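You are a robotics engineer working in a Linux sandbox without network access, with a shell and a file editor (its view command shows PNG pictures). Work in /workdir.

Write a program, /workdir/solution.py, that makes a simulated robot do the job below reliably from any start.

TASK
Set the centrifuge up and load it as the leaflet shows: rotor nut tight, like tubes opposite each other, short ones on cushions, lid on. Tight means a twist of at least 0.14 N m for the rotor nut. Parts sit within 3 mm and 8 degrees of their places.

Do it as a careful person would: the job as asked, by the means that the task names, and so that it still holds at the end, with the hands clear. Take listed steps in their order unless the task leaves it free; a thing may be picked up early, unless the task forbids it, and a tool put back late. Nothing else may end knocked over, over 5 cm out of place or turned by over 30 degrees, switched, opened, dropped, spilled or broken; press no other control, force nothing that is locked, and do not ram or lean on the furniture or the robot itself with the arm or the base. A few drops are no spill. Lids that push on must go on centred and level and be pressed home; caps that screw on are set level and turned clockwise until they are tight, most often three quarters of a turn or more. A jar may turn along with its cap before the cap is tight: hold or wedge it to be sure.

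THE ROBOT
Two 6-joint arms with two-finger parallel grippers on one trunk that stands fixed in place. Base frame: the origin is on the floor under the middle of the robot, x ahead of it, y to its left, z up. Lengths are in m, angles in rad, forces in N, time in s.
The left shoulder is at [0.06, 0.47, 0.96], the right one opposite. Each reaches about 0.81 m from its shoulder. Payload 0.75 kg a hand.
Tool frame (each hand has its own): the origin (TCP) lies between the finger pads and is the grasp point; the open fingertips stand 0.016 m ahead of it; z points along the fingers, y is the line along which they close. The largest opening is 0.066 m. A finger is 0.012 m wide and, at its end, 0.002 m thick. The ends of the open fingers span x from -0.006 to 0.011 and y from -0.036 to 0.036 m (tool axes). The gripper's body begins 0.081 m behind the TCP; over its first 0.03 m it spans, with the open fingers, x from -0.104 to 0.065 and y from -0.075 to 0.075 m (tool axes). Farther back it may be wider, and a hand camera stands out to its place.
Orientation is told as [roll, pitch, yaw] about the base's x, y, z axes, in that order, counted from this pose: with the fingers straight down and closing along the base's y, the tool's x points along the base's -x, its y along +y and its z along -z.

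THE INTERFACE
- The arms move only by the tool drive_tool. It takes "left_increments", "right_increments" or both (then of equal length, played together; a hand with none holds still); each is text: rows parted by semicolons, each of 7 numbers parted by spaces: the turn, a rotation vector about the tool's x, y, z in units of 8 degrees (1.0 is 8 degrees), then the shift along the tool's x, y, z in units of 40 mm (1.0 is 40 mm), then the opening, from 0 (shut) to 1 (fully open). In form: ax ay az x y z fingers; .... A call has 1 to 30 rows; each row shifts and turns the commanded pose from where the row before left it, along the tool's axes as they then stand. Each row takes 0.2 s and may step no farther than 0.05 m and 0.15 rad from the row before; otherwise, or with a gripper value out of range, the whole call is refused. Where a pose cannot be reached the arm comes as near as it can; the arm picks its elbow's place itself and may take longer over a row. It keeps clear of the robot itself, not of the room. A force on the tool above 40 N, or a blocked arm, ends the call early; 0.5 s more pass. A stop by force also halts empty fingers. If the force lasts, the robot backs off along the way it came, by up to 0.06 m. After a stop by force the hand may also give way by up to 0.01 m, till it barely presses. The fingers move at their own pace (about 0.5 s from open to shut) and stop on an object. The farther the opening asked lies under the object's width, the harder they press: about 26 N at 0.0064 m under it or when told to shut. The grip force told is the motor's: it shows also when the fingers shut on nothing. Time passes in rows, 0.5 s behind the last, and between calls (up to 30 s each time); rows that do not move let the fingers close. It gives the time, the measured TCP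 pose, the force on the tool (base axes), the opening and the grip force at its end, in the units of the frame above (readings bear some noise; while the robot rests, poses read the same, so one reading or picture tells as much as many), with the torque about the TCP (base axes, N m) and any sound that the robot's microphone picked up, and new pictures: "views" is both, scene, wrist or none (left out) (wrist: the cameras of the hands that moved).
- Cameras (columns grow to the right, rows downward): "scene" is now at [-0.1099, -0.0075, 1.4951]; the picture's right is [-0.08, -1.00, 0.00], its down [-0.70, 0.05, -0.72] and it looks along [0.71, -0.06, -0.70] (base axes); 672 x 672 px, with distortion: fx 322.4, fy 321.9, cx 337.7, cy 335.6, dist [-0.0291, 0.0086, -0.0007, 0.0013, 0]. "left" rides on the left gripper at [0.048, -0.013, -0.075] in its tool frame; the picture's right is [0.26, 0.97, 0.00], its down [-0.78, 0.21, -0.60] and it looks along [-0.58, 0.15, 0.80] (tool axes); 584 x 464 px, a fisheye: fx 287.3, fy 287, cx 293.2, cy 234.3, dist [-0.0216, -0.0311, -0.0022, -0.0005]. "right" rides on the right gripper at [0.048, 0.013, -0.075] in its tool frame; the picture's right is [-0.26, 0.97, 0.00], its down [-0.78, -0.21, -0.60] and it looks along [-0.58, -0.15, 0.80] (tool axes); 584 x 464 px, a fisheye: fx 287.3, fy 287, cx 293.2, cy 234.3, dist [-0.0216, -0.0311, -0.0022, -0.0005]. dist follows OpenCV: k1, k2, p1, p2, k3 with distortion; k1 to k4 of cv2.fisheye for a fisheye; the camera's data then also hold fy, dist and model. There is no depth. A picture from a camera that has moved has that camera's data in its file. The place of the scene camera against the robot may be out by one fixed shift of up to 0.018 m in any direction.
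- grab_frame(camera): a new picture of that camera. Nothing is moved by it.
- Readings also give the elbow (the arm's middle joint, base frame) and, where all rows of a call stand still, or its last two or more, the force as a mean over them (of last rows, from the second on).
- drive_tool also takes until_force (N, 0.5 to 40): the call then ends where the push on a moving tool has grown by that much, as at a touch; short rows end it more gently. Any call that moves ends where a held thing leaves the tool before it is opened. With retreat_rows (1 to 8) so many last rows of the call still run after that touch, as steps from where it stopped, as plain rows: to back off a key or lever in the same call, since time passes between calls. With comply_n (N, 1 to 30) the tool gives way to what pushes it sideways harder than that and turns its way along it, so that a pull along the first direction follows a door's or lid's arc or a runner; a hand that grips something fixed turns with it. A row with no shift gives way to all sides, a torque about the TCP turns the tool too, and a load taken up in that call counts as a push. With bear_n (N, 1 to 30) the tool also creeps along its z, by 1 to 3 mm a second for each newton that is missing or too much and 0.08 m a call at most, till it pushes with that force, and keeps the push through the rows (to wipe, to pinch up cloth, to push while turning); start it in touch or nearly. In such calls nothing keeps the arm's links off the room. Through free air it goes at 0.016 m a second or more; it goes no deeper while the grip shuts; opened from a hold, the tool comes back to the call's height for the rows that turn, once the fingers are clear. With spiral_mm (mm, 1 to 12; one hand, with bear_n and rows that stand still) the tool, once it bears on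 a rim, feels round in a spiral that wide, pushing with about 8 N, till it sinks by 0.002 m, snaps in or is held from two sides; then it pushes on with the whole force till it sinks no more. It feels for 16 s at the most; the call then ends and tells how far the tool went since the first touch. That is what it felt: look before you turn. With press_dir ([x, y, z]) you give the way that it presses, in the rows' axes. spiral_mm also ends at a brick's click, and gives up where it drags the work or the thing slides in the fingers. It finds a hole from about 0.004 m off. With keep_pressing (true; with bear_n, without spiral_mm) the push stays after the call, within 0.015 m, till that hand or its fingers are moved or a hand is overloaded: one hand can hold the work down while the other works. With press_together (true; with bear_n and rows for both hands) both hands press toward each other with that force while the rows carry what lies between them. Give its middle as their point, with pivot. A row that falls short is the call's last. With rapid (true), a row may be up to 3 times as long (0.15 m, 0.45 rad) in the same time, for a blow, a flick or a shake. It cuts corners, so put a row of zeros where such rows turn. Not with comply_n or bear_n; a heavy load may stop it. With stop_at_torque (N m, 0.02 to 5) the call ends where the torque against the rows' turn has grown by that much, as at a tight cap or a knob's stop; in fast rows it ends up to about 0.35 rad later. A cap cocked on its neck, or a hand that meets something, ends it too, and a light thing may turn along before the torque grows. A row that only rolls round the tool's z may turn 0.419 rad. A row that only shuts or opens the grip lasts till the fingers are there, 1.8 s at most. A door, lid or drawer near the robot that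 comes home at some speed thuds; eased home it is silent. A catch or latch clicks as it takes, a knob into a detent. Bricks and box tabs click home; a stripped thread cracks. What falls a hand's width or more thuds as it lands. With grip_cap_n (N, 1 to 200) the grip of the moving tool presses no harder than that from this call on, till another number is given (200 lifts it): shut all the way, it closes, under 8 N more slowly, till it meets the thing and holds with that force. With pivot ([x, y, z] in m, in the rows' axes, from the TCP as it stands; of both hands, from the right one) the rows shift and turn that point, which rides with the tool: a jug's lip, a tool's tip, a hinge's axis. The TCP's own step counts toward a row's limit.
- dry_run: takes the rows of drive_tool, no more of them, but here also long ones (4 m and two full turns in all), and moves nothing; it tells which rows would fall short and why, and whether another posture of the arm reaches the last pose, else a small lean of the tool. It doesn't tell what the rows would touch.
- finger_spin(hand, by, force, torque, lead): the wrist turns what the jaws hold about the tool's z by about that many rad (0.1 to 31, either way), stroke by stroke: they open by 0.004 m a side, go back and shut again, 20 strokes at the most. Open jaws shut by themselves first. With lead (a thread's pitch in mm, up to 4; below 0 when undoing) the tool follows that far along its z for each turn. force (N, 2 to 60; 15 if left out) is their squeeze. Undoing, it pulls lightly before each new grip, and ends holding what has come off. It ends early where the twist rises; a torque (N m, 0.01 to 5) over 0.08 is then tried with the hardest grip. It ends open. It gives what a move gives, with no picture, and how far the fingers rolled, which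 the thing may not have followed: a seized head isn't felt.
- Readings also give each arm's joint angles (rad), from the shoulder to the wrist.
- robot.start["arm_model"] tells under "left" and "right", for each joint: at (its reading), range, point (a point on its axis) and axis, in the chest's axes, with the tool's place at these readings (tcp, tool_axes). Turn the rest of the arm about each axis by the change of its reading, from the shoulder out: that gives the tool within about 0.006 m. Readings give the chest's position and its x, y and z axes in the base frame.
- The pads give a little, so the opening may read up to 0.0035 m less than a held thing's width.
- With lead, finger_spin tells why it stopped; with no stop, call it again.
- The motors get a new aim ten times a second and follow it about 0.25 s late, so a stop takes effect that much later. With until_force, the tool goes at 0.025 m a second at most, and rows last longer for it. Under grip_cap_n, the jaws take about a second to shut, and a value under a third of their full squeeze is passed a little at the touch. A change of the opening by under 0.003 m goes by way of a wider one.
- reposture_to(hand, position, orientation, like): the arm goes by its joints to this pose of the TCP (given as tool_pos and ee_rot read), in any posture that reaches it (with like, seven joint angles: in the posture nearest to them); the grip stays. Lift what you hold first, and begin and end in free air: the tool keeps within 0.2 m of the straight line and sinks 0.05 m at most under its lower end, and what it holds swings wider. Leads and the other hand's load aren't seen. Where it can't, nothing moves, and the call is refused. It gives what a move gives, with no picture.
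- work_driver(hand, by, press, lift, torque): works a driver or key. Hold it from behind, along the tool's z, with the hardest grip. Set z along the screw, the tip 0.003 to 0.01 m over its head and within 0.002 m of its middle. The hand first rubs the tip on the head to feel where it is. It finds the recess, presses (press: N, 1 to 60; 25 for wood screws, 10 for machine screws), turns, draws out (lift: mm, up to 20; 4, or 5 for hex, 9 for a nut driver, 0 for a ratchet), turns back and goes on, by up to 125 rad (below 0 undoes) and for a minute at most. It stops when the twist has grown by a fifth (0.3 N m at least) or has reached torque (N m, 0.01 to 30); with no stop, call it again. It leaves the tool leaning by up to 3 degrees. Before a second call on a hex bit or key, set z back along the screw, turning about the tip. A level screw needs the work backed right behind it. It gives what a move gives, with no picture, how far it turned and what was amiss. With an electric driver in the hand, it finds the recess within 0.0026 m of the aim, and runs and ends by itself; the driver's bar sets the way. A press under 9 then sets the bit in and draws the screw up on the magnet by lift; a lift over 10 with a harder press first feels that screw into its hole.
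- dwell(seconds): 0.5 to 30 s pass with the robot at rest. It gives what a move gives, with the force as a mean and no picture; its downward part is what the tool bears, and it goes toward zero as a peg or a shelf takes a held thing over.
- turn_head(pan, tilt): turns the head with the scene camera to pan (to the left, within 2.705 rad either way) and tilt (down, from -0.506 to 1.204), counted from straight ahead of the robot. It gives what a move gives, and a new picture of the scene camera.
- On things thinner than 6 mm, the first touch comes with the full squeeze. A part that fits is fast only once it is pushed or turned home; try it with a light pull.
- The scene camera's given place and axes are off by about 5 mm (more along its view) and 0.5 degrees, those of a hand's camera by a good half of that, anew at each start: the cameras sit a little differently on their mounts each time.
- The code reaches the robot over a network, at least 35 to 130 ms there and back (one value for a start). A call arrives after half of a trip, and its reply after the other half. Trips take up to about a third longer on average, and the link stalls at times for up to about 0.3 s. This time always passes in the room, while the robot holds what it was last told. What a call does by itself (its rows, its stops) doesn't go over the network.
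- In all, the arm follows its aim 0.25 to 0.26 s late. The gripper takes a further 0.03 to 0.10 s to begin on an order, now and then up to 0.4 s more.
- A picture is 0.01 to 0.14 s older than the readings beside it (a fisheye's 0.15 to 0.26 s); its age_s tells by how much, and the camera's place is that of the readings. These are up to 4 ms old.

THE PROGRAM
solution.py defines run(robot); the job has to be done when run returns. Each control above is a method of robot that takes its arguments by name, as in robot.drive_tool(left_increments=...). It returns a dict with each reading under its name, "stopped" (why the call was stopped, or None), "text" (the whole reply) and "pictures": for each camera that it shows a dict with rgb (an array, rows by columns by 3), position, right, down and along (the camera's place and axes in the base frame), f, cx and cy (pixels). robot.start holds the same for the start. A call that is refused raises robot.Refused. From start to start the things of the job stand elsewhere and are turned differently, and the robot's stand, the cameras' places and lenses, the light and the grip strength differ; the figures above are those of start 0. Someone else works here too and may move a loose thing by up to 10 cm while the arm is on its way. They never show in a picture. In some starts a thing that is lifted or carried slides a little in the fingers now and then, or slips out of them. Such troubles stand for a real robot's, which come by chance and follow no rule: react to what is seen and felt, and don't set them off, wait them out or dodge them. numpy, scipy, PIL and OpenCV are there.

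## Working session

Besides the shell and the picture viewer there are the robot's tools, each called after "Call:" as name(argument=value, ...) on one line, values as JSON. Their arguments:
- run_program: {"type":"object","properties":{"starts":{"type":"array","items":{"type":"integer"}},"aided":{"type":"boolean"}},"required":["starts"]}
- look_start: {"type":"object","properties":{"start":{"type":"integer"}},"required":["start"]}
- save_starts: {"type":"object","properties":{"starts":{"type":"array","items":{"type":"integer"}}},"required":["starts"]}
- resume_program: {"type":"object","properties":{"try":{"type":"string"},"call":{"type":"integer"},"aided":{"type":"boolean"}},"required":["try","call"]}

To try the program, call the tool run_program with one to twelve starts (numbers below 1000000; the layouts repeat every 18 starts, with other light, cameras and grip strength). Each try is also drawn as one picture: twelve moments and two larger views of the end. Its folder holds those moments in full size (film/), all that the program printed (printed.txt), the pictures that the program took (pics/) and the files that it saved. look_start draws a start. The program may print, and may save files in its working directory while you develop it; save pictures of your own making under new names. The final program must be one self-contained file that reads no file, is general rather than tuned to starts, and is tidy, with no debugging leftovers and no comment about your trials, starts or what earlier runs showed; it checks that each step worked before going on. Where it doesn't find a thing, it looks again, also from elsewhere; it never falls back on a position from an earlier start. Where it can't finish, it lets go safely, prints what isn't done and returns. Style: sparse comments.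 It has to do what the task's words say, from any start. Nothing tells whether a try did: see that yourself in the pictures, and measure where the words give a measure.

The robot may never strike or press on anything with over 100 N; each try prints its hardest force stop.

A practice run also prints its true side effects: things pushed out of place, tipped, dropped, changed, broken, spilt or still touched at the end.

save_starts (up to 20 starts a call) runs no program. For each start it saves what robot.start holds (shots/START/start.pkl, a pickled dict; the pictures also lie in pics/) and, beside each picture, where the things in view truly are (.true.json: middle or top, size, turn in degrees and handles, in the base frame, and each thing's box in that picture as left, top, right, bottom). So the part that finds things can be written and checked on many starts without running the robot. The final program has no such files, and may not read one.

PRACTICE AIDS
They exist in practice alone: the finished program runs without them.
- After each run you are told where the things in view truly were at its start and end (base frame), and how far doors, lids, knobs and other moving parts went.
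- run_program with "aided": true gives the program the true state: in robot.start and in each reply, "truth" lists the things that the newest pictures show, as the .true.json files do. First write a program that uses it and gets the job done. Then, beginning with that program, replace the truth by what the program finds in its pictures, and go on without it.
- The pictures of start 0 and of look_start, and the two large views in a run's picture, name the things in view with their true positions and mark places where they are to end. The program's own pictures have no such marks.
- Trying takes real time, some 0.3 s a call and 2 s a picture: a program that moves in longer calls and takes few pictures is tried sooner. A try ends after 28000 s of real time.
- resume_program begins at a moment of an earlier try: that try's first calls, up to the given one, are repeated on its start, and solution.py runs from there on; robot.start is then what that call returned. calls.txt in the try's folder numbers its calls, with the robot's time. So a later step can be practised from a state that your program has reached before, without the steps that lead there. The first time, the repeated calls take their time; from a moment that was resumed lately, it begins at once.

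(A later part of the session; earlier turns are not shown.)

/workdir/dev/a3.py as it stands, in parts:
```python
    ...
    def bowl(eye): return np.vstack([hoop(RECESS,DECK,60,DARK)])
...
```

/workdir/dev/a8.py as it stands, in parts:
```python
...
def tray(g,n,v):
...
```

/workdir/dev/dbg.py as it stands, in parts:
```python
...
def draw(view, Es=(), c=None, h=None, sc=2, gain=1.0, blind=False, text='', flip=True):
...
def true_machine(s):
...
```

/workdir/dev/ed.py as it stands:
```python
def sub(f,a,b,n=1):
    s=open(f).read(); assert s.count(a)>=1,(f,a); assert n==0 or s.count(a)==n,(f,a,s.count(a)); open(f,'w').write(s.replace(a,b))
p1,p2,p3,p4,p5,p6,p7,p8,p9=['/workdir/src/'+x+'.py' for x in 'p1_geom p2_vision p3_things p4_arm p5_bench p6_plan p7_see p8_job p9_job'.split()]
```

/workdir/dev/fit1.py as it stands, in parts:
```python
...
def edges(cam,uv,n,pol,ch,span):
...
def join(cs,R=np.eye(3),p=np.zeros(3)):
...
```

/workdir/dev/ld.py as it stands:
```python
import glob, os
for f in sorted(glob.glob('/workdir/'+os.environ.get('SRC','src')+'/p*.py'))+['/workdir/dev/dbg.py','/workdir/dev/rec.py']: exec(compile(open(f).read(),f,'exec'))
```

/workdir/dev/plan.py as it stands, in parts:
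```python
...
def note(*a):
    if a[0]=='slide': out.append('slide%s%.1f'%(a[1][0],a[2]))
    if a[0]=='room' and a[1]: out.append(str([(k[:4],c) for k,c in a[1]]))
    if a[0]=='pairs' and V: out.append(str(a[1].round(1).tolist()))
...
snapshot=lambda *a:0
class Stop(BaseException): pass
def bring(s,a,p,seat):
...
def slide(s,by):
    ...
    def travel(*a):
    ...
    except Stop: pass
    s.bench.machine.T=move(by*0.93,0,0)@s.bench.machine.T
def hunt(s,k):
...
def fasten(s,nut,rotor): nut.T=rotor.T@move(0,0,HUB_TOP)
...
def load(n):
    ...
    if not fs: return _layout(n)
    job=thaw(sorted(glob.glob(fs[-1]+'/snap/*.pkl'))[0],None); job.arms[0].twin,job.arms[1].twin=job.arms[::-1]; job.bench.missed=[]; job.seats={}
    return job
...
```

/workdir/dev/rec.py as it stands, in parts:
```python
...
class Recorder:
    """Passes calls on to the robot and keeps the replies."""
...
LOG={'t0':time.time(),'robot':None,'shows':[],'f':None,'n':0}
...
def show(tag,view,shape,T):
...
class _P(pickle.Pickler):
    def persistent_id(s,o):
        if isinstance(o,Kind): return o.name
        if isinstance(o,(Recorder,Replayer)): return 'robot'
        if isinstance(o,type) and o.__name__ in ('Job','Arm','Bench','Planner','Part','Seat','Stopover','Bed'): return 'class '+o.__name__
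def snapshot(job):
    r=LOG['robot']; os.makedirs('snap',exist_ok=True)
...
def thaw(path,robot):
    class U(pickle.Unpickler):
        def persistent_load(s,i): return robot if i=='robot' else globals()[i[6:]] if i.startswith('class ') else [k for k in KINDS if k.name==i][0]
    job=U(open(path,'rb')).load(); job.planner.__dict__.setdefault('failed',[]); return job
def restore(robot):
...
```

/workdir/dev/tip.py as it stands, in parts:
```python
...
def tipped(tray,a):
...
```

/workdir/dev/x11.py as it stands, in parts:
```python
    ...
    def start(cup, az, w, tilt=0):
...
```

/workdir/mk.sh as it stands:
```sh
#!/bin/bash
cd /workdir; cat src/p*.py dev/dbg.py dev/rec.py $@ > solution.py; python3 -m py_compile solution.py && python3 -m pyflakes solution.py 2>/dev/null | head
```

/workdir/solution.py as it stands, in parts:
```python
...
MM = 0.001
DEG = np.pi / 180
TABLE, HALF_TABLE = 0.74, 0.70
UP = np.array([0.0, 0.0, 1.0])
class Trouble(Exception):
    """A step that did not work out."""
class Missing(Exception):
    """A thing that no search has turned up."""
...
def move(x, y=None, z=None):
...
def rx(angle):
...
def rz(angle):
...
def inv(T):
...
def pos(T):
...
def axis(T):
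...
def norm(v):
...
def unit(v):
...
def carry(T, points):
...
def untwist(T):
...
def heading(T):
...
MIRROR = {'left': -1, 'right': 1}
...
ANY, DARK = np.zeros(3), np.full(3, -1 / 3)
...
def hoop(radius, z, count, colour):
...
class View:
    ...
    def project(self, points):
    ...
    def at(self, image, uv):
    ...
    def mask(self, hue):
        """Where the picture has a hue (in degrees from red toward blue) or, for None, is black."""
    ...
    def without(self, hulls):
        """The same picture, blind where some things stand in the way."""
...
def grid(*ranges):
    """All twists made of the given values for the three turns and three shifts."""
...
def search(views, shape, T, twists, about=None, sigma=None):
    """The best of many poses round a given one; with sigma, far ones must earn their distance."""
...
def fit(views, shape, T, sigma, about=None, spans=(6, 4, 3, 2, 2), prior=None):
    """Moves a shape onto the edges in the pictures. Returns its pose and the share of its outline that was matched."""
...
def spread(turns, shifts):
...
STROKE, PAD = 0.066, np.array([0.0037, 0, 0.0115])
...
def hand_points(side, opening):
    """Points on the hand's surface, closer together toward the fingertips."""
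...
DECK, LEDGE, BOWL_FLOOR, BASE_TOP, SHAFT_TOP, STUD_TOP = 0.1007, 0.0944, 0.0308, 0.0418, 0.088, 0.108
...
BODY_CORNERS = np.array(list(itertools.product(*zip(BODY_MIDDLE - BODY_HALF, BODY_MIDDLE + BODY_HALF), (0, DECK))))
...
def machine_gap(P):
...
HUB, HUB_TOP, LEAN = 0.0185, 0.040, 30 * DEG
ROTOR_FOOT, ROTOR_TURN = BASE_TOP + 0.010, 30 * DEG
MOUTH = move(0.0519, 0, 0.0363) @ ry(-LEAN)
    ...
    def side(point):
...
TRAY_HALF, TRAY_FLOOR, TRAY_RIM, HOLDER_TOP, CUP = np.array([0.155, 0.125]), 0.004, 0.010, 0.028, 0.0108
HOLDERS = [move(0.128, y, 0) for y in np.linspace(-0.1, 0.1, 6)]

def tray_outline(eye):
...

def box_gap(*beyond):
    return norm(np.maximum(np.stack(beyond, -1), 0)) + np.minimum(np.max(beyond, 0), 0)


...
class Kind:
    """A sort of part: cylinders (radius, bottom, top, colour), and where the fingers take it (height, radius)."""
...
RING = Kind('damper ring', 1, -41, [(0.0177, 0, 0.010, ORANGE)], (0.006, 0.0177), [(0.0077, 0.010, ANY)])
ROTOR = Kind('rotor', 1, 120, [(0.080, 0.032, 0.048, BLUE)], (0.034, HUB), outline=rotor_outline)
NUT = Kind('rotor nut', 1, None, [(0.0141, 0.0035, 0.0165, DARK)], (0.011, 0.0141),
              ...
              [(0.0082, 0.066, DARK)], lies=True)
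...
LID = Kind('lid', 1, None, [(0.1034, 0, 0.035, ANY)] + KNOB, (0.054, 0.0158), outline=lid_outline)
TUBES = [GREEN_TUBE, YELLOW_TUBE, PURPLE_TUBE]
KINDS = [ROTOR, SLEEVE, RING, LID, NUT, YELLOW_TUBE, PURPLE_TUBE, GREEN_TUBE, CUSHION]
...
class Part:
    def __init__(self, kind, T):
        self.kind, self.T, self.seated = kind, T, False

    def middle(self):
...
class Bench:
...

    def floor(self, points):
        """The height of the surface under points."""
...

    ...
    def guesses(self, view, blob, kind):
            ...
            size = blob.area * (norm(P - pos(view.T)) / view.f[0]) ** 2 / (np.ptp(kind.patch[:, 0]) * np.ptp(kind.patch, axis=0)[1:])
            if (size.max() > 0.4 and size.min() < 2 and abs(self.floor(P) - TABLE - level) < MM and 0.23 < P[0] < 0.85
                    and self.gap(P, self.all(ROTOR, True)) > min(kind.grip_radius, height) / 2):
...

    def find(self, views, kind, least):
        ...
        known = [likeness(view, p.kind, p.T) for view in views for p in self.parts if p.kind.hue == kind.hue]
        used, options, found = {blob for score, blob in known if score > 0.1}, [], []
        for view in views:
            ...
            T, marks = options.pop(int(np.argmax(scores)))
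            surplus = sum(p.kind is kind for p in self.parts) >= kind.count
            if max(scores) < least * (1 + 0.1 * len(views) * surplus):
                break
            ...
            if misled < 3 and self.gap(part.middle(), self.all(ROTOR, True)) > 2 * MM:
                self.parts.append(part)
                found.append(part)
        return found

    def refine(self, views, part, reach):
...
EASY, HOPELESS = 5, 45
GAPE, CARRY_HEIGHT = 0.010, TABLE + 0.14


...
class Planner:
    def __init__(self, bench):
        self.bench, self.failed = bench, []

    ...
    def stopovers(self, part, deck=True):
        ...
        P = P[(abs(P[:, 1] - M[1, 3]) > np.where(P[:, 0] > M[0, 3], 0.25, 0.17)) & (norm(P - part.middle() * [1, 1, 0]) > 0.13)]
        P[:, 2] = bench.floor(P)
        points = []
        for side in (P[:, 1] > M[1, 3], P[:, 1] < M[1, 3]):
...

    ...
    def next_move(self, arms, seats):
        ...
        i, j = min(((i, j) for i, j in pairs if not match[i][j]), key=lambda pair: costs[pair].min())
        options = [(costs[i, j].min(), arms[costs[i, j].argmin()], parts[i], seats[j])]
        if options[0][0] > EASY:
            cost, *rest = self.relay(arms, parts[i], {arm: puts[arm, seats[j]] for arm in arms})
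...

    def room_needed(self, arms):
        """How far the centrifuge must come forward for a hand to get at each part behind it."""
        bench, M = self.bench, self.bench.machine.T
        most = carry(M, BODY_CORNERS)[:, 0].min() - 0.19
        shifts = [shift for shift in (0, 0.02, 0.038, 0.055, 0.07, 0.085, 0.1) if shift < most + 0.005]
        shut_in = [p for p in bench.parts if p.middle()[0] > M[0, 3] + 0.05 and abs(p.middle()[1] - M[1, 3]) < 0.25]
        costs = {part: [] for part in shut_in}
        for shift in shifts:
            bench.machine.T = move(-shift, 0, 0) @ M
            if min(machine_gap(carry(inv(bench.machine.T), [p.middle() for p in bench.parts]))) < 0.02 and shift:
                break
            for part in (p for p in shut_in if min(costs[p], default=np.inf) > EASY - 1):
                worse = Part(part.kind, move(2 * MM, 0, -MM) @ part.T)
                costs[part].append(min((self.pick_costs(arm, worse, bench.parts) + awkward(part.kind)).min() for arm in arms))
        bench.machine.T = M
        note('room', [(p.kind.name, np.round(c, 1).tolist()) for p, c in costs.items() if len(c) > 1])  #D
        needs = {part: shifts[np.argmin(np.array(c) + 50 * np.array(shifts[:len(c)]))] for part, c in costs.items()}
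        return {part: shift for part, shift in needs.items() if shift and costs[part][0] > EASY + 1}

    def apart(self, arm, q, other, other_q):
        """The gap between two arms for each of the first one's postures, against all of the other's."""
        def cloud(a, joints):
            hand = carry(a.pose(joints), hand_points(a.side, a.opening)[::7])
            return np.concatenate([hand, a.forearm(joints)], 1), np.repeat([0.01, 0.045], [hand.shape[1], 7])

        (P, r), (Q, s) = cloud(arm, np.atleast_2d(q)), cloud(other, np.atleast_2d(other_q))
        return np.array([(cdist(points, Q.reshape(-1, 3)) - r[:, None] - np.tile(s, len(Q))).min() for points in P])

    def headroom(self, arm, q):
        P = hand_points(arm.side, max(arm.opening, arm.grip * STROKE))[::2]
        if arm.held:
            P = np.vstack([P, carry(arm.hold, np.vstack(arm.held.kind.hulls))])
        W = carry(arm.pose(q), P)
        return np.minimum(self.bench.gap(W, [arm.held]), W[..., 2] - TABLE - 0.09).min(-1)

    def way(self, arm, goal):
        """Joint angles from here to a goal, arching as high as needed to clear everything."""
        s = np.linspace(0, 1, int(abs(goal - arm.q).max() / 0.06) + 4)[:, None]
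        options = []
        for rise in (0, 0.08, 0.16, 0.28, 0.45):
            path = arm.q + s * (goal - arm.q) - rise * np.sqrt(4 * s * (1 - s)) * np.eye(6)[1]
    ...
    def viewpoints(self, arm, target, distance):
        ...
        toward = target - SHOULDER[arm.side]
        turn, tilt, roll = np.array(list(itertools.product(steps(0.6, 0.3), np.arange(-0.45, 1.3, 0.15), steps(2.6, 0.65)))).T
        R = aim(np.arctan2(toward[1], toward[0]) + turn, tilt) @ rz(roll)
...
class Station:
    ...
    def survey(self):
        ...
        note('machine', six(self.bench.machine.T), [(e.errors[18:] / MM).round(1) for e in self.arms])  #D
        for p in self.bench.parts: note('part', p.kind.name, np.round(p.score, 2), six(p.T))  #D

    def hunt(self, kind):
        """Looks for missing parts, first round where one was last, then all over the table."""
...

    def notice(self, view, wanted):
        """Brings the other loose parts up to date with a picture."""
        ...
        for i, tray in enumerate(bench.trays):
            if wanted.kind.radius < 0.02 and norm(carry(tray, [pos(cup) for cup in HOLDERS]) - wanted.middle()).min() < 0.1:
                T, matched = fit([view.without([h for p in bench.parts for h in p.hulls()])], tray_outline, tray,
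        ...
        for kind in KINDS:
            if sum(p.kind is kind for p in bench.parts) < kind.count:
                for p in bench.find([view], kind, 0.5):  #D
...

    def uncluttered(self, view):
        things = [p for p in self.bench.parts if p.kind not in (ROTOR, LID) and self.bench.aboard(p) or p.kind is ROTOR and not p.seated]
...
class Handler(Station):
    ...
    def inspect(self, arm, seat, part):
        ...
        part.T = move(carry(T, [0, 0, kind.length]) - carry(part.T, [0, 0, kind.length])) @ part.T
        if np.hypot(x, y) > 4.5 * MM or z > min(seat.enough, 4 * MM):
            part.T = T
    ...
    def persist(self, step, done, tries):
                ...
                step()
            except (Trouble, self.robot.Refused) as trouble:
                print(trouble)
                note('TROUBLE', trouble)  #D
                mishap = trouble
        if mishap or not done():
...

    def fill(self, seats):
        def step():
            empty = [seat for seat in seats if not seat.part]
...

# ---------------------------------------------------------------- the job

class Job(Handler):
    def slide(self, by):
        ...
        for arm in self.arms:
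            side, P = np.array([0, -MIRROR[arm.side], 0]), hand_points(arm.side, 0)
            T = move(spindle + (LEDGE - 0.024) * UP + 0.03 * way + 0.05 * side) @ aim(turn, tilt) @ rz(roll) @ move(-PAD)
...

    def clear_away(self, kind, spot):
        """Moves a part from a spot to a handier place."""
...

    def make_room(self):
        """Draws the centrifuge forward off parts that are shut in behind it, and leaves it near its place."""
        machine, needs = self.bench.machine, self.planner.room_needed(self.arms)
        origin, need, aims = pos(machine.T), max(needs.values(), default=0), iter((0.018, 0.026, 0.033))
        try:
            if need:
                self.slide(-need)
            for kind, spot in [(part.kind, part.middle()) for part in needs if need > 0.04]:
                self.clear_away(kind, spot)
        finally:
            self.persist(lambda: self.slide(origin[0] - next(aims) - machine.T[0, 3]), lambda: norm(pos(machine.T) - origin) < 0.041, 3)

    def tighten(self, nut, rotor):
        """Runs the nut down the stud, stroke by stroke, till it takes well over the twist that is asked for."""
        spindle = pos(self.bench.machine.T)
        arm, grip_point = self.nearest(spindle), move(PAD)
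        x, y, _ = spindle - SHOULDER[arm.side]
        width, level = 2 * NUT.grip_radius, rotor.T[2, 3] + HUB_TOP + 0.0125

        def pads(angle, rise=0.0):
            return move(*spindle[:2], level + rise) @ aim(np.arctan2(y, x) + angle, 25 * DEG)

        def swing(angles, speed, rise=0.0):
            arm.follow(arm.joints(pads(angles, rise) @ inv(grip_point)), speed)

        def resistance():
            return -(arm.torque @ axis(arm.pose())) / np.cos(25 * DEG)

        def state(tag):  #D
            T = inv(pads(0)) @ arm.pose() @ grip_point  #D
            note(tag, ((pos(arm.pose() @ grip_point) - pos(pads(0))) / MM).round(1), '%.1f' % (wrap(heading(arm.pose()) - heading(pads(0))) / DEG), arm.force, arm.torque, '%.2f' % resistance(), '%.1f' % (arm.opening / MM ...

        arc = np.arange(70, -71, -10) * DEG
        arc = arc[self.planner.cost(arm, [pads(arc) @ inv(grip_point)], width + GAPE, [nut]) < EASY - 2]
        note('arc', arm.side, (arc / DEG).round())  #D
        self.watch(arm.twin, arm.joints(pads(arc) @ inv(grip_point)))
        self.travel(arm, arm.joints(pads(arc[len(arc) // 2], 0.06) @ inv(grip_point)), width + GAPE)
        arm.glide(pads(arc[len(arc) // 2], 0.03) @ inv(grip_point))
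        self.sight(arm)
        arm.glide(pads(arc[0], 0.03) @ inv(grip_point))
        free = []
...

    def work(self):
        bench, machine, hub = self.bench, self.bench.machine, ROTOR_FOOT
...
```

```bash
cd /workdir && cat > dev/e33.py <<'E'
exec(open('/workdir/dev/ed.py').read())
def between(f,a,b,new):
    s=open(f).read(); i=s.index(a); j=s.index(b,i) if b else len(s); open(f,'w').write(s[:i]+new+s[j:])

# ---- things
sub(p1,"TABLE, HALF_TABLE = 0.74, 0.70","TABLE, HALF_TABLE, TABLE_EDGE = 0.74, 0.70, 0.23")
sub(p5,"and 0.23 < P[0] < 0.85","and TABLE_EDGE < P[0] < 0.85")
sub(p3,"HOLDERS = [move(0.128, y, 0) for y in np.linspace(-0.1, 0.1, 6)]","HOLDERS = move(0.128, np.linspace(-0.1, 0.1, 6), 0)")
sub(p3,'''def box_gap(*beyond):''','''def tipped(tray, outward, angles):
    """A tray rolled over one of its side edges."""
    edge = move(0, outward * TRAY_HALF[1], 0)
    T = tray @ edge @ rx(-outward * angles) @ inv(edge)
    low = carry(T, np.array([[0, TRAY_HALF[1], 0], [0, TRAY_HALF[1], TRAY_RIM], [0, 0.113, HOLDER_TOP]]) * [1, outward, 1])
    return move(0, 0, TABLE - low[..., 2].min(-1)) @ T


def box_gap(*beyond):''')
sub(p3,"TUBES = [GREEN_TUBE,","HOLDER = Kind('cup', 0, None, [(0.0133, TRAY_FLOOR, HOLDER_TOP, DARK)], (0.020, 0.0133))\nTUBES = [GREEN_TUBE,")
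sub(p3,'''    def __init__(self, kind, T):
        self.kind, self.T, self.seated = kind, T, False
''','''    """Something on the table; one that has sunk into a cup knows the number of its tray."""

    def __init__(self, kind, T, tray=None):
        self.kind, self.T, self.tray, self.seated = kind, T, tray, False
''')
sub(p7,"norm(carry(tray, [pos(cup) for cup in HOLDERS]) - wanted.middle())","norm(pos(tray @ HOLDERS) - wanted.middle())")

# ---- planner
sub(p6,"GAPE, CARRY_HEIGHT = 0.010, TABLE + 0.14","GAPE, CARRY_HEIGHT = 0.010, TABLE + 0.14\nTIPPING = np.arange(15) * 10 * DEG")
sub(p6,"self.bench, self.failed = bench, []","self.bench, self.failed, self.barred = bench, [], lambda points: np.zeros(len(points), bool)")
sub(p6,"        P[:, 2] = bench.floor(P)\n","        P = P[~self.barred(P)]\n        P[:, 2] = bench.floor(P)\n")
sub(p6,"        options = [(costs[i, j].min(), arms[costs[i, j].argmin()], parts[i], seats[j])]\n",
"""        if parts[i].tray is not None:
            return None, parts[i], seats[j]
        options = [(costs[i, j].min(), arms[costs[i, j].argmin()], parts[i], seats[j])]
""")
between(p6,"    def room_needed","    def apart",'''    def room_needed(self, arms):
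        """The parts that are shut in behind the centrifuge, and the shift of it that lets a hand get at them."""
        bench, M = self.bench, self.bench.machine.T

        def cost(part):
            worse = Part(part.kind, move(2 * MM, 0, -MM) @ part.T)
            return min((self.pick_costs(arm, worse, bench.parts) + awkward(part.kind)).min() for arm in arms)

        def gap(points):
            return machine_gap(carry(inv(bench.machine.T), points)).min()

        shut_in = [p for p in bench.parts if p.middle()[0] > M[0, 3] + 0.05 and abs(p.middle()[1] - M[1, 3]) < 0.25 and cost(p) > EASY + 1]
        rims = np.vstack([carry(tray, tray_outline(UP)[:, :3]) for tray in bench.trays])
        most = carry(M, BODY_CORNERS[:4])[:, 0].mean() + 0.025 - TABLE_EDGE
        options = [(sum(map(cost, shut_in)), np.zeros(3))]
        for aside, forth in itertools.product((0, -0.028, 0.028), (0.02, 0.038, 0.055, 0.07, 0.085, 0.1)):
            shift = np.array([-forth, aside, 0])
            effort, bench.machine.T = 50 * norm(shift) + bool(aside), move(shift) @ M
            if (forth < most and effort + (EASY - 1) * len(shut_in) < min(options, key=first)[0]
                    and gap([p.middle() for p in bench.parts]) > 0.02 and (gap(rims) > 0.01 or not aside)):
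                options.append((effort + sum(max(cost(p), EASY - 1) for p in shut_in), shift))
        bench.machine.T = M
        note('room', [p.kind.name for p in shut_in], round(most / MM), [(round(c, 1), (s[:2] / MM).round().tolist()) for c, s in options])  #D
        return shut_in, min(options, key=first)[1]

    def with_tray(self, i, tray):
        """A planner for the table with one tray elsewhere or gone, and without the loose parts."""
        bench = copy.copy(self.bench)
        bench.parts = [p for p in bench.parts if p.seated]
        bench.trays = bench.trays[:i] + [tray] * (tray is not None) + bench.trays[i + 1:]
        return Planner(bench)

    def dragging(self, arm, i, goal):
        """The best grip, in a tray's frame, by which to drag it to a pose."""
        holds = (HOLDERS[:, None, None] @ grips(HOLDER)[abs(TILTS) < 0.7]).reshape(-1, 4, 4)
        cost = sum(self.with_tray(i, T).cost(arm, [T @ holds], HOLDER.opening) for T in (self.bench.trays[i], goal))
        T = self.bench.trays[i] @ holds
        return holds[np.argmin(cost + strain(arm.joints(standoff(T))) + 3 * axis(T)[:, 2] + 5 * abs(holds[:, 1, 3]))]

    def tipping(self, arm, i, tray, outward):
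        """The cost and the grip, in a tray's frame, with which it is best tipped over."""
        holds = (HOLDERS[0 if outward > 0 else -1] @ grips(HOLDER)).reshape(-1, 4, 4)
        stages = tipped(tray, outward, TIPPING)[:, None] @ holds
        jumps = np.where(abs(np.diff(arm.joints(stages), axis=0)).max((0, 2)) < 0.7, 0, np.inf)
        cost = self.with_tray(i, tray).cost(arm, stages[:1], HOLDER.opening, extra=jumps + strain(arm.joints(standoff(stages[0]))))
        cost = self.with_tray(i, None).cost(arm, stages[1:], 2 * HOLDER.grip_radius, extra=cost)
        return cost.min(), holds[cost.argmin()]

''')

# ---- seeing
between(p7,"    def hunt(self, kind):","    def notice",'''    def spot_tray(self, view, i, reach):
        """Finds a tray anew in a picture of its cups. Returns the share of its outline that was matched."""
        bench, shifts = self.bench, steps(reach, 4 * MM)
        view = view.without([hull for p in bench.parts if p.tray is None for hull in p.hulls()])
        cups = bench.trays[i] @ move(pos(HOLDERS).mean(0))
        T = search([view], tray_outline, bench.trays[i], grid(0, 0, steps(8 * reach, 0.03), shifts, shifts, 0), cups)
        T, matched = fit([view], tray_outline, T, spread([0, 0, 2], [4, 4, 0]), cups, (9, 6, 4, 3))
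        note('  tray %.2f' % matched, six(inv(bench.trays[i]) @ T), six(T))  #D
        show('tray', view, tray_outline, T)  #D
        if matched > 0.4:
            bench.trays[i] = T
        return matched

    def peer(self, i):
        """Looks down into a tray's cups, where a cushion is hidden from the side."""
        bench = self.bench
        target = pos(bench.trays[i] @ HOLDERS).mean(0) + HOLDER_TOP * UP
        views = self.look_at(self.nearest(target), target, 0.22)
        if views and self.spot_tray(views[0], i, 0.024) > 0.4:
            for cup in bench.trays[i] @ HOLDERS @ move(TRAY_FLOOR * UP):
                top = views[0].project(carry(cup, hoop(0.004, CUSHION.length, 12, ANY)[:, :3]))
                note('  cup %.2f' % views[0].at(views[0].mask(None), top).mean(), views[0].at(views[0].rgb, top).mean(0))  #D
                if views[0].at(views[0].mask(None), top).mean() > 0.6 and all(norm(pos(p.T) - pos(cup)) > 0.015 for p in bench.parts):
                    bench.parts.append(Part(CUSHION, cup, i))
        return views

    def hunt(self, kind):
        """Looks for missing parts, first round where one was last, then all over the table."""
        bench, views = self.bench, []

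        def searches():
            for last in [p.middle() for p in bench.missed if p.kind is kind][-1:] * 3:
                yield self.look_at(self.nearest(last), np.array([*last[:2], bench.floor(last)]), 0.3, views)
            for _ in range(2):
                for i, arm in enumerate(self.arms):
                    yield self.sweep(arm, views) + self.look_at(arm, pos(bench.machine.T) + BOWL_FLOOR * UP, 0.3, views)
                    if kind is CUSHION:
                        yield self.peer(i)
                    self.park(arm)
                    yield [self.overview()]
                bench.missed = []

        search_on = searches()
        while bench.lacks(kind):
            new = next(search_on, None)
            if new is None:
                raise Missing('the %s was not found' % kind.name)
            views += new
            if bench.lacks(kind):
                bench.find(views, kind, 0.5)

''')
between(p7,"            if sum(p.kind is kind for p in bench.parts) < kind.count:","    def uncluttered",'''            if bench.lacks(kind):
                bench.find([view], kind, 0.5)

''')
sub(p5,"    def floor(self, points):","""    def lacks(self, kind):
        return sum(p.kind is kind for p in self.parts) < kind.count

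    def floor(self, points):""")
sub(p5,"            surplus = sum(p.kind is kind for p in self.parts) >= kind.count\n            if max(scores) < least * (1 + 0.1 * len(views) * surplus):","            if max(scores) < least * (1 if self.lacks(kind) else 1 + 0.1 * len(views)):")
sub(p5,"                self.parts.append(part)\n                found.append(part)\n        return found\n","                self.parts.append(part)\n                note('found', kind.name, len(views), six(part.T), np.round(part.score, 2))  #D\n")
sub(p5,"used, options, found = {blob for score, blob in known if score > 0.1}, [], []","used, options = {blob for score, blob in known if score > 0.1}, []")
sub(p7,"        for p in self.bench.parts: note('part', p.kind.name, np.round(p.score, 2), six(p.T))  #D\n","")

# ---- handling
sub(p8,"z > min(seat.enough, 4 * MM):","z > (2.2 if kind is LID else 4) * MM:")
sub(p8,"except (Trouble, self.robot.Refused) as trouble:","except (Trouble, self.robot.Refused, ValueError) as trouble:")
sub(p8,"                note('TROUBLE', trouble)  #D\n","                note('TROUBLE', trouble if isinstance(trouble, Trouble) else __import__('traceback').format_exc())  #D\n")
between(p8,"\n    def fill(self, seats):",None,'''
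    def clear_away(self, kind, spot, deck=False):
        """Moves a part from a spot to a handier place."""
        def left():
            self.hunt(kind)
            return [part for part in self.bench.all(kind) if norm(part.middle() - spot) < 0.025]

        def step():
            cost, arm, part, place = self.planner.relay(self.arms, left()[0], deck=deck)
            if cost > HOPELESS:
                self.bench.forget(part)
                raise Trouble('no hand can get at the %s' % kind.name)
            self.bring(arm, part, place)

        self.persist(step, lambda: not left(), 6)
''')

# ---- job
between(p9,"# ---------------------------------------------------------------- the job","        turn, tilt, roll =",'''# ---------------------------------------------------------------- getting at parts that are shut in

class Mover(Handler):
    def slide(self, by):
        """Shifts the empty centrifuge over the table with the shut fingers of both hands in its bowl."""
        bench, way, starts = self.bench, unit(by), []
        spindle, reach = pos(bench.machine.T), norm(by) + 0.009
''')
sub(p9,"side, P = np.array([0, -MIRROR[arm.side], 0]), hand_points(arm.side, 0)","side, P = np.cross(way, UP) * np.sign(way[0]) * MIRROR[arm.side], hand_points(arm.side, 0)")
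between(p9,"    def clear_away","    def tighten",'''    def make_room(self):
        """Draws the centrifuge forward off parts that are shut in behind it, and leaves it near its place."""
        machine, (shut_in, shift) = self.bench.machine, self.planner.room_needed(self.arms)
        origin, aims = pos(machine.T), iter((0.018, 0.026, 0.033))
        try:
            if shift.any():
                self.slide(shift)
            for kind, spot in [(part.kind, part.middle()) for part in shut_in if norm(shift) > 0.04]:
                self.clear_away(kind, spot)
        finally:
            self.persist(lambda: self.slide(origin - [next(aims), 0, 0] - pos(machine.T)), lambda: norm(pos(machine.T) - origin) < 0.041, 3)

    def take_tray(self, arm, i, hold):
        """Grips a tray by one of its cups."""
        trays, arm.fix, self.watcher = self.bench.trays, np.eye(4), None
        self.travel(arm, arm.joints(standoff(trays[i] @ hold)), HOLDER.opening)
        for rise, reach in ((0.04, 0.016), (0.025, 0)):
            self.spot_tray(arm.look(), i, reach)
            arm.glide(move(rise * UP) @ trays[i] @ hold)
        arm.settle(trays[i] @ hold, spread(1.5, 1))
        arm.jaws(0)
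        note('  cup grip %.1f' % (arm.opening / MM), six(inv(arm.pose() @ move(PAD)) @ trays[i] @ hold @ move(PAD)), six(hold), arm.q)  #D
        if abs(arm.opening - 2 * HOLDER.grip_radius) > 6 * MM:
            raise Trouble('the fingers missed the cup')

    def leave_tray(self, arm, i, hold):
        arm.slacken()
        T = arm.pose() @ inv(hold)
        note('  leave', six(T), arm.force, '%.1f' % (arm.opening / MM))  #D
        self.bench.trays[i] = move(*pos(T)[:2], TABLE) @ rz(heading(T))
        arm.jaws(HOLDER.opening)
        self.lift(arm, 0.03 * UP)
        for view in self.look_at(arm, pos(self.bench.trays[i] @ HOLDERS).mean(0), 0.25):
            self.spot_tray(view, i, 0.024)

    def drag(self, arm, i, goal):
        """Drags a tray till it is near a pose."""
        def step():
            hold = self.planner.dragging(arm, i, goal)
            self.take_tray(arm, i, hold)
            arm.glide(goal @ hold, speed=0.25)
            arm.settle(goal @ hold, spread(2, 3))
            self.leave_tray(arm, i, hold)

        self.persist(step, lambda: norm(untwist(inv(goal) @ self.bench.trays[i]) / spread(9, 22)) < 1, 4)

    def tip(self, arm, i, outward):
        """Rolls a tray over its outer edge, shakes it, and rolls it back."""
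        cost, hold = self.planner.tipping(arm, i, self.bench.trays[i], outward)
        note('tip', round(cost, 1))  #D
        if cost > HOPELESS:
            raise Trouble('the tray cannot be tipped')
        self.take_tray(arm, i, hold)
        path = arm.joints(tipped(self.bench.trays[i], outward, TIPPING) @ hold)
        for k in range(0, 15, 3):  #D
            arm.follow(path[k:k + 3], 0.5); note('  tipping', k, six(inv(arm.pose(path[k + 2])) @ arm.pose()), arm.force, arm.torque, '%.1f' % (arm.opening / MM)); self.overview(); arm.look(); note(dev_truth('cushion'))  #D
        if not arm.follow(path[-1:], 0.5):  #R if not arm.follow(path, 0.5):
            arm.follow(np.tile(path[-2:], (4, 1)), 3)
        self.overview(); arm.look(); note(dev_truth('cushion'))  #D
        arm.follow(path[norm(path - arm.q).argmin()::-1], 0.5)
        self.leave_tray(arm, i, hold)

    def tip_out(self, cushion):
        """The fingers do not fit into a cup: draws its tray aside, tips the cushion out and puts the tray back."""
        bench, i, planner = self.bench, cushion.tray, self.planner
        home = bench.trays[i]
        arm, outward = self.nearest(pos(home)), np.sign(home[1, 1] * (home[1, 3] - bench.machine.T[1, 3]))
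        places = home @ move(0, outward * np.array([0.03, 0.06, 0.09, 0.12]), 0)
        costs = [planner.tipping(arm, i, T, outward)[0] + 30 * norm(pos(T) - pos(home)) for T in places]
        note('tip out', np.round(costs, 1))  #D
        if min(costs) > HOPELESS:
            raise Missing('the cushion is out of reach in a cup')
        aside = places[np.argmin(costs)]

        def swept(points, radius=0.03):
            x, y, _ = carry(inv(home), points).T
            return (abs(x) < TRAY_HALF[0] + 0.03 + radius) & (y * outward > -TRAY_HALF[1] - radius)

        planner.barred, usual = swept, planner.barred
        try:
            for part in [p for p in bench.parts if not p.seated and p.tray is None and swept(p.middle(), p.kind.radius)]:
                self.clear_away(part.kind, part.middle(), True)
            cushion.T = aside @ move(0, outward * 0.22, 0) @ move(pos(HOLDERS).mean(0))
            bench.forget(cushion)
            self.drag(arm, i, aside)
            self.tip(arm, i, outward)
        finally:
            planner.barred = usual
            self.drag(arm, i, home @ move(0, outward * 0.01, 0))
        snapshot(self)  #D


# ---------------------------------------------------------------- the job

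class Job(Mover):
    def __init__(self, robot):
        super().__init__(robot)
        self.rotor, self.sleeves = None, []
        self.steps = [('finding the things', self.survey), ('making room', self.make_room), ('damper ring', self.fit_ring),
                      ('rotor', self.fit_rotor), ('rotor nut', self.fit_nut), ('sleeves', self.fit_sleeves),
                      ('cushions', self.fit_cushions), ('tubes', self.fit_tubes), ('lid', self.fit_lid)]

    def fill(self, *seats):
        """Brings a part to each seat, easiest first."""
        def step():
            empty = [seat for seat in seats if not seat.part]
            for kind in (k for k in KINDS if any(seat.kind is k for seat in empty)):
                self.hunt(kind)
            arm, part, place = self.planner.next_move(self.arms, empty)
            if part.tray is None:
                self.bring(arm, part, place)
            else:
                self.tip_out(part)

        self.persist(step, lambda: all(seat.part for seat in seats), 3 * len(seats) + 7)
        return [seat.part for seat in seats]

''')
between(p9,"    def work(self):",None,'''    def fit_ring(self):
        self.fill(Seat(RING, self.bench.machine, move(0, 0, BASE_TOP), (STUD_TOP - BASE_TOP, SHAFT_TOP - BASE_TOP), 0.002, 0.02))

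    def fit_rotor(self):
        rims = STUD_TOP - ROTOR_FOOT, SHAFT_TOP - ROTOR_FOOT
        self.rotor, = self.fill(Seat(ROTOR, self.bench.machine, move(0, 0, ROTOR_FOOT) @ rz(ROTOR_TURN), rims, 0.002, 0.025))

    def fit_nut(self):
        rotor = self.rotor
        nut, = self.fill(Seat(NUT, rotor, move(0, 0, HUB_TOP + 0.0072), (0.009,), -0.003, 0.0045))
        self.persist(lambda: self.fasten(nut, rotor), lambda: pos(inv(rotor.T) @ nut.T)[2] < HUB_TOP + 0.003, 3)

    def fit_sleeves(self):
        holes = rz(np.arange(6) * 60 * DEG) @ MOUTH @ move(0, 0, -0.058)
        self.sleeves = self.fill(*(Seat(SLEEVE, self.rotor, hole, (0.058,), 0.008, 0.03, 0.058) for hole in holes))

    def fit_cushions(self):
        """Cushions go into two opposite sleeves, which from then on count as the first and the fourth."""
        seats = [Seat(CUSHION, sleeve, move(0, 0, 0.002), (0.064,), 0.055, 0.059, 0.064) for sleeve in self.sleeves]
        self.persist(lambda: self.hunt(CUSHION), lambda: not self.bench.lacks(CUSHION), 3)
        k = self.planner.easiest_pair(self.arms, seats)
        self.fill(*seats[k::3])
        self.sleeves = self.sleeves[k:] + self.sleeves[:k]

    def fit_tubes(self):
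        self.fill(*(Seat(kind, sleeve, move(0, 0, 0.085 - kind.length), (kind.length - 0.019,), 0.008, kind.length - 0.044, kind.length - 0.019)
                    for kind, sleeve in zip(TUBES * 2, self.sleeves)))

    def fit_lid(self):
        seat = Seat(LID, self.bench.machine, move(0, 0, DECK - 0.008), (0.008,), -0.003, 0.005)

        def step():
            lid, = self.fill(seat)
            seat.part, lid.seated = None, False
            self.inspect(self.press(lid), seat, lid)
            seat.part, lid.seated = lid, True

        self.persist(step, lambda: seat.part, 3)

    def work(self):
        while self.steps:
            self.steps[0][1]()
            self.steps.pop(0)
            snapshot(self)  #D

    def finish(self):
        """Puts down whatever is still held and takes the hands away."""
        def away():
            return [arm for arm in self.arms if abs(arm.q - self.home(arm)).max() > 0.2]

        if self.bench.machine.T is not None:
            self.persist(lambda: self.park(away()[0]), lambda: not away(), 5)


def run(robot):
    robot = Recorder(robot)  #D
    job = restore(robot) or Job(robot)  #R job = Job(robot)
    for stage in (job.work, job.finish):
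        try:
            stage()
        except Done: break  #D
        except Exception as trouble:
            print('Stopped:', trouble)
            note('STOPPED', __import__('traceback').format_exc())  #D
    print('Not done: ' + ', '.join(name for name, _ in job.steps) if job.steps else 'The centrifuge is set up and loaded.')
    finish(robot)  #D
''')
E
python3 dev/e33.py && cat > dev/e33b.py <<'E'
exec(open('/workdir/dev/ed.py').read())
f='/workdir/dev/rec.py'
sub(f,"        if isinstance(o,Kind): return o.name\n","        if isinstance(o,Kind): return o.name\n        if type(o).__name__=='method': return 'method'\n        if type(o).__name__=='function' and o.__name__ in ('<lambda>','swept'): return 'barred'\n")
sub(f,"return robot if i=='robot' else","return robot if i=='robot' else None if i in ('method','barred') else")
sub(f,"job.planner.__dict__.setdefault('failed',[]); return job","""job.planner.__dict__.setdefault('failed',[]); job.planner.barred=lambda P:np.zeros(len(P),bool)
    for p in job.bench.parts+job.bench.__dict__.get('missed',[]): p.__dict__.setdefault('tray',None)
    steps=[('finding the things','survey'),('making room','make_room'),('damper ring','fit_ring'),('rotor','fit_rotor'),('rotor nut','fit_nut'),('sleeves','fit_sleeves'),('cushions','fit_cushions'),('tubes','fit_tubes'),('lid','fit_lid')]
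    if 'steps' in job.__dict__: steps=steps[len(steps)-len(job.steps):]
    else: steps=steps[1+('room' in job.__dict__.get('seats',{})):]; job.rotor,job.sleeves=None,[]
    job.steps=[(n,getattr(job,m)) for n,m in steps]
    def fill(*seats):
        for s in seats: s.part=s.part or next((p for p in job.bench.all(s.kind,True) if norm(s.offset(p))<0.012),None)
        return Job.fill(job,*seats)
    def pair(arms,seats):
        done=[k for k,s in enumerate(seats) for p in job.bench.all(CUSHION,True) if norm(s.offset(p))<0.012]
        return done[0]%3 if done else Planner.easiest_pair(job.planner,arms,seats)
    fill.__name__=pair.__name__='<lambda>'; job.fill,job.planner.easiest_pair=fill,pair
    return job
def dev_truth(name): return [(t['centre'],t['tilt']) for t in LOG['robot'].truth or [] if name in t['name']]""")
f='/workdir/dev/plan.py'
sub(f,"s.bench.machine.T=move(by*0.93,0,0)@s.bench.machine.T","s.bench.machine.T=move(by*0.93)@s.bench.machine.T")
sub(f,"out.append(str([(k[:4],c) for k,c in a[1]]))","out.append(str(a[1:]))")
sub(f,"job.seats={}","job.steps=[(m,getattr(job,m)) for m in os.environ.get('STEPS','make_room fit_ring fit_rotor fit_nut fit_sleeves fit_cushions fit_tubes fit_lid').split()]")
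E
python3 dev/e33b.py; ./mk.sh; python3 dev/und.py solution.py x; cat dev/lay.py | head -30; for r in runs/03[012]_start*; do s=${r##*start}; echo L$((s%18)) $(grep " room " $r/log.txt | cut -c1-200); done | sort -V | uniq
```

```text
unused ['run', 'glob', 'true_machine', 'all_true'] ['run', 'true_machine', 'all_true', '__init__', '__init__', '__init__', '__init__', '__init__', '__init__', '__init__', '__init__', '__init__', '__init__', '__init__', '__init__', '__getattr__', '__init__', '__getattr__', 'persistent_id', 'pair', 'away', 'cloud', 'residuals', 'searches', 'left', 'step', 'gone', 'push', 'step', 'swept', 'step', 'pads', 'swing', 'resistance', 'state', 'step', 'away', 'persistent_load']
class Fake:
    def __init__(s,n): s.start=pickle.load(open(f'/workdir/shots/{n}/start.pkl','rb'))
def layout(n):
    job=Job(Fake(n)); b=job.bench; b.machine.T=true_machine(n)
    view=View(job.robot.start['pictures']['scene']); view=View(job.robot.start['pictures']['scene'],neutral(view,b.machine.T))
    T,m=fit([view],machine_outline,b.machine.T,spread([0,0,5],[20,20,0]),spans=(10,6,4,3,2,2)); view.T=b.machine.T@inv(T)@view.T
    job.find_furniture(view)
    b.trays=[fit([view],tray_outline,t,spread([0,0,3],[10,10,0]),spans=(4,3,2))[0] for t in b.trays]
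    lists=[json.load(open(f))['things'] for f in glob.glob(f'/workdir/shots/{n}/pics/*.true.json')]
    for k,T,t in all_true(lists):
        if t['tilt']>45: T=move(t['centre'])@rz(np.radians(t['yaw']))@ry(np.pi/2)@move(0,0,-k.length/2)
        if k is ROTOR: T=T@rz(90*DEG)
        b.parts.append(Part(k,T))
    if not b.all(LID):
        tray=max(b.trays,key=lambda t:norm(pos(t)-pos(b.all(ROTOR)[0].T))); b.parts.append(Part(LID,tray@move(-0.02,0,TRAY_FLOOR)))
    for k in (RING,NUT,GREEN_TUBE,CUSHION):
        if len(b.all(k))<k.count:
            f=b.find([view],k,0.15)
            for p in f[k.count-len(b.all(k))+len(f):]: b.parts.remove(p)
    for a in job.arms: a.q=job.home(a)
    return job
_layout=layout
def layout(n):
    f=glob.glob(f'/workdir/runs/021_start{n}/snap/*.pkl')
    if not f: return _layout(n)
    job=thaw(f[0],None); job.arms[0].twin,job.arms[1].twin=job.arms[::-1]; job.bench.missed=[]
    return job
L0 57 315 room []
L0 58 301 room []
L1 58 262 room [('sleeve', [27.9, 6.7, 5.5, 1.2]), ('damper ring', [9.9, 9.9, 9.9, 9.9, 9.9, 9.9])]
L1 60 334 room [('sleeve', [29.6, 16.1, 6.0, 1.3]), ('damper ring', [13.6, 13.6, 13.6, 13.6, 13.6, 13.6])]
L2 61 335 room [('sleeve', [44.4, 20.3, 17.8, 2.0])]
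L3 58 305 room [('damper ring', [10.0, 10.0, 10.0, 10.0, 10.0, 10.0, 10.0])]
L3 59 307 room [('damper ring', [5.2, 5.2, 5.2, 5.2, 5.2, 5.2, 5.2])]
L4 59 273 room [('sleeve', [9.9, 5.9, 2.7])]
L4 59 313 room [('sleeve', [4.4, 4.4, 3.0])]
L5 58 279 room [('sleeve', [19.0, 3.4])]
L5 58 310 room [('sleeve', [15.7, 3.3])]
L6 58 250 room []
L7 57 302 room [('sleeve', [15.2, 3.0])]
L7 58 285 room [('sleeve', [18.3, 2.9])]
L8
L8 58 323 room []
L9 59 278 room [('damper ring', [95.0, 61.9, 19.9, 4.4, 4.4]), ('rotor nut', [19.7, 13.9, 4.1, 0.9])]
L9 59 320 room [('damper ring', [87.0, 63.7, 18.3, 4.1, 4.0]), ('rotor nut', [23.3, 9.7, 4.8, 0.9])]
L10 55 295 room []
L11 58 257 room [('green tube', [30.4, 15.8, 5.7, 1.2])]
L12 58 299 room [('sleeve', [34.3, 3.9]), ('rotor nut', [10.8, 10.8, 10.8, 10.8, 10.8, 10.8]), ('cushion', [8.0, 8.0, 8.0, 8.0, 8.0, 8.0])]
L13 58 324 room [('sleeve', [49.9, 40.8, 9.1, 3.9])]
L14 57 324 room []
L14 58 301 room []
L15 58 286 room [('damper ring', [77.7, 72.8, 54.5, 35.1, 18.1, 4.2, 2.8])]
L15 58 311 room [('damper ring', [77.1, 62.4, 68.8, 42.6, 30.8, 6.1, 3.0])]
L16 57 270 room [('damper ring', [104.4, 85.8, 65.5, 23.3, 6.1, 2.2]), ('green tube', [37.8, 17.5, 3.4])] 249 663 NOT DONE making room behind the centrifuge too many tries
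L16 57 309 room [('damper ring', [108.2, 90.4, 74.8, 31.4, 10.0, 2.5]), ('green tube', [30.9, 16.7, 3.8])]
L17 60 297 room [('sleeve', [22.6, 6.2, 3.6]), ('rotor nut', [44.9, 21.1, 5.7, 4.2, 3.9])]
L17 60 330 room [('sleeve', [23.8, 7.2, 4.1, 4.1, 4.1]), ('rotor nut', [63.9, 45.5, 24.9, 7.3, 4.7])]
```

```bash
cd /workdir && cat > dev/edge.py <<'E'
exec(open('/workdir/dev/ld.py').read())
ims=[]
for n in range(18):
    st=pickle.load(open(f'/workdir/shots/{n}/start.pkl','rb')); view=View(st['pictures']['scene']); M=true_machine(n)
    T,m=fit([view],machine_outline,M,spread([0,0,5],[20,20,0]),spans=(10,6,4,3,2,2)); view.T=M@inv(T)@view.T
    def shape(eye): return line([0,0.5,0],[0,-0.5,0],80,ANY)
    xs=np.arange(0.15,0.30,0.002); best=[]
    for a in steps(0.12,0.01):
        for x in xs:
            E=placed(move(x,M[1,3],TABLE)@rz(a),shape(0)); P=E[:,:3]
            c1=np.log(view.at(view.rgb,view.project(P+[0.004,0,0]))+14); c0=np.log(view.at(view.rgb,view.project(P-[0.004,0,0]))+14)
            best.append((np.median((c1-c0).mean(1)),x,a))
    s,x,a=max(best)
    c=view.project(np.array([0.23,M[1,3]+0.1,TABLE]))
    print(n,'edge %.3f yaw %.1f score %.2f'%(x,a/DEG,s),'spindle',pos(M)[:2].round(3),'%.1f'%(heading(M)/DEG),'d %.3f'%(M[0,3]-x))
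    if n in (1,9,15,16,13,17): ims.append(draw(view,[placed(move(x,M[1,3],TABLE)@rz(a),shape(0))],c=c.astype(int),h=60,sc=4,text=str(n),gain=1.3))
tile(ims,3)
E
python3 dev/edge.py
```

```text
0 edge 0.280 yaw 0.0 score 0.84 spindle [ 0.44 -0.04] 175.0 d 0.164
1 edge 0.232 yaw 0.0 score 0.70 spindle [ 0.45 -0.14] 3.0 d 0.218
2 edge 0.232 yaw 0.0 score 0.81 spindle [0.46 0.06] -4.0 d 0.228
3 edge 0.232 yaw 0.0 score 0.80 spindle [ 0.46 -0.13] 0.0 d 0.228
4 edge 0.234 yaw -0.6 score 0.82 spindle [0.44 0.07] 3.0 d 0.206
5 edge 0.234 yaw 0.6 score 0.73 spindle [ 0.45 -0.05] 3.0 d 0.214
6 edge 0.230 yaw 0.0 score 0.77 spindle [0.43 0.07] 1.0 d 0.202
7 edge 0.230 yaw 0.6 score 0.72 spindle [0.44 0.01] -2.0 d 0.213
8 edge 0.234 yaw 0.6 score 0.66 spindle [ 0.45 -0.01] 3.0 d 0.214
9 edge 0.232 yaw 0.6 score 0.79 spindle [ 0.43 -0.14] 3.0 d 0.198
10 edge 0.234 yaw -0.6 score 0.89 spindle [ 0.44 -0.05] 1.0 d 0.209
11 edge 0.230 yaw 1.1 score 0.75 spindle [0.47 0.06] 0.0 d 0.245
12 edge 0.232 yaw 0.6 score 0.71 spindle [ 0.45 -0.05] 1.0 d 0.213
13 edge 0.234 yaw 0.0 score 0.77 spindle [ 0.47 -0.05] -1.0 d 0.231
14 edge 0.232 yaw 0.0 score 0.86 spindle [ 0.45 -0.03] 5.0 d 0.215
15 edge 0.228 yaw -1.7 score 0.77 spindle [ 0.46 -0.03] 0.0 d 0.232
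16 edge 0.232 yaw -0.6 score 0.78 spindle [ 0.44 -0.03] 0.0 d 0.209
17 edge 0.234 yaw -0.6 score 0.84 spindle [0.44 0.07] -6.0 d 0.208
```

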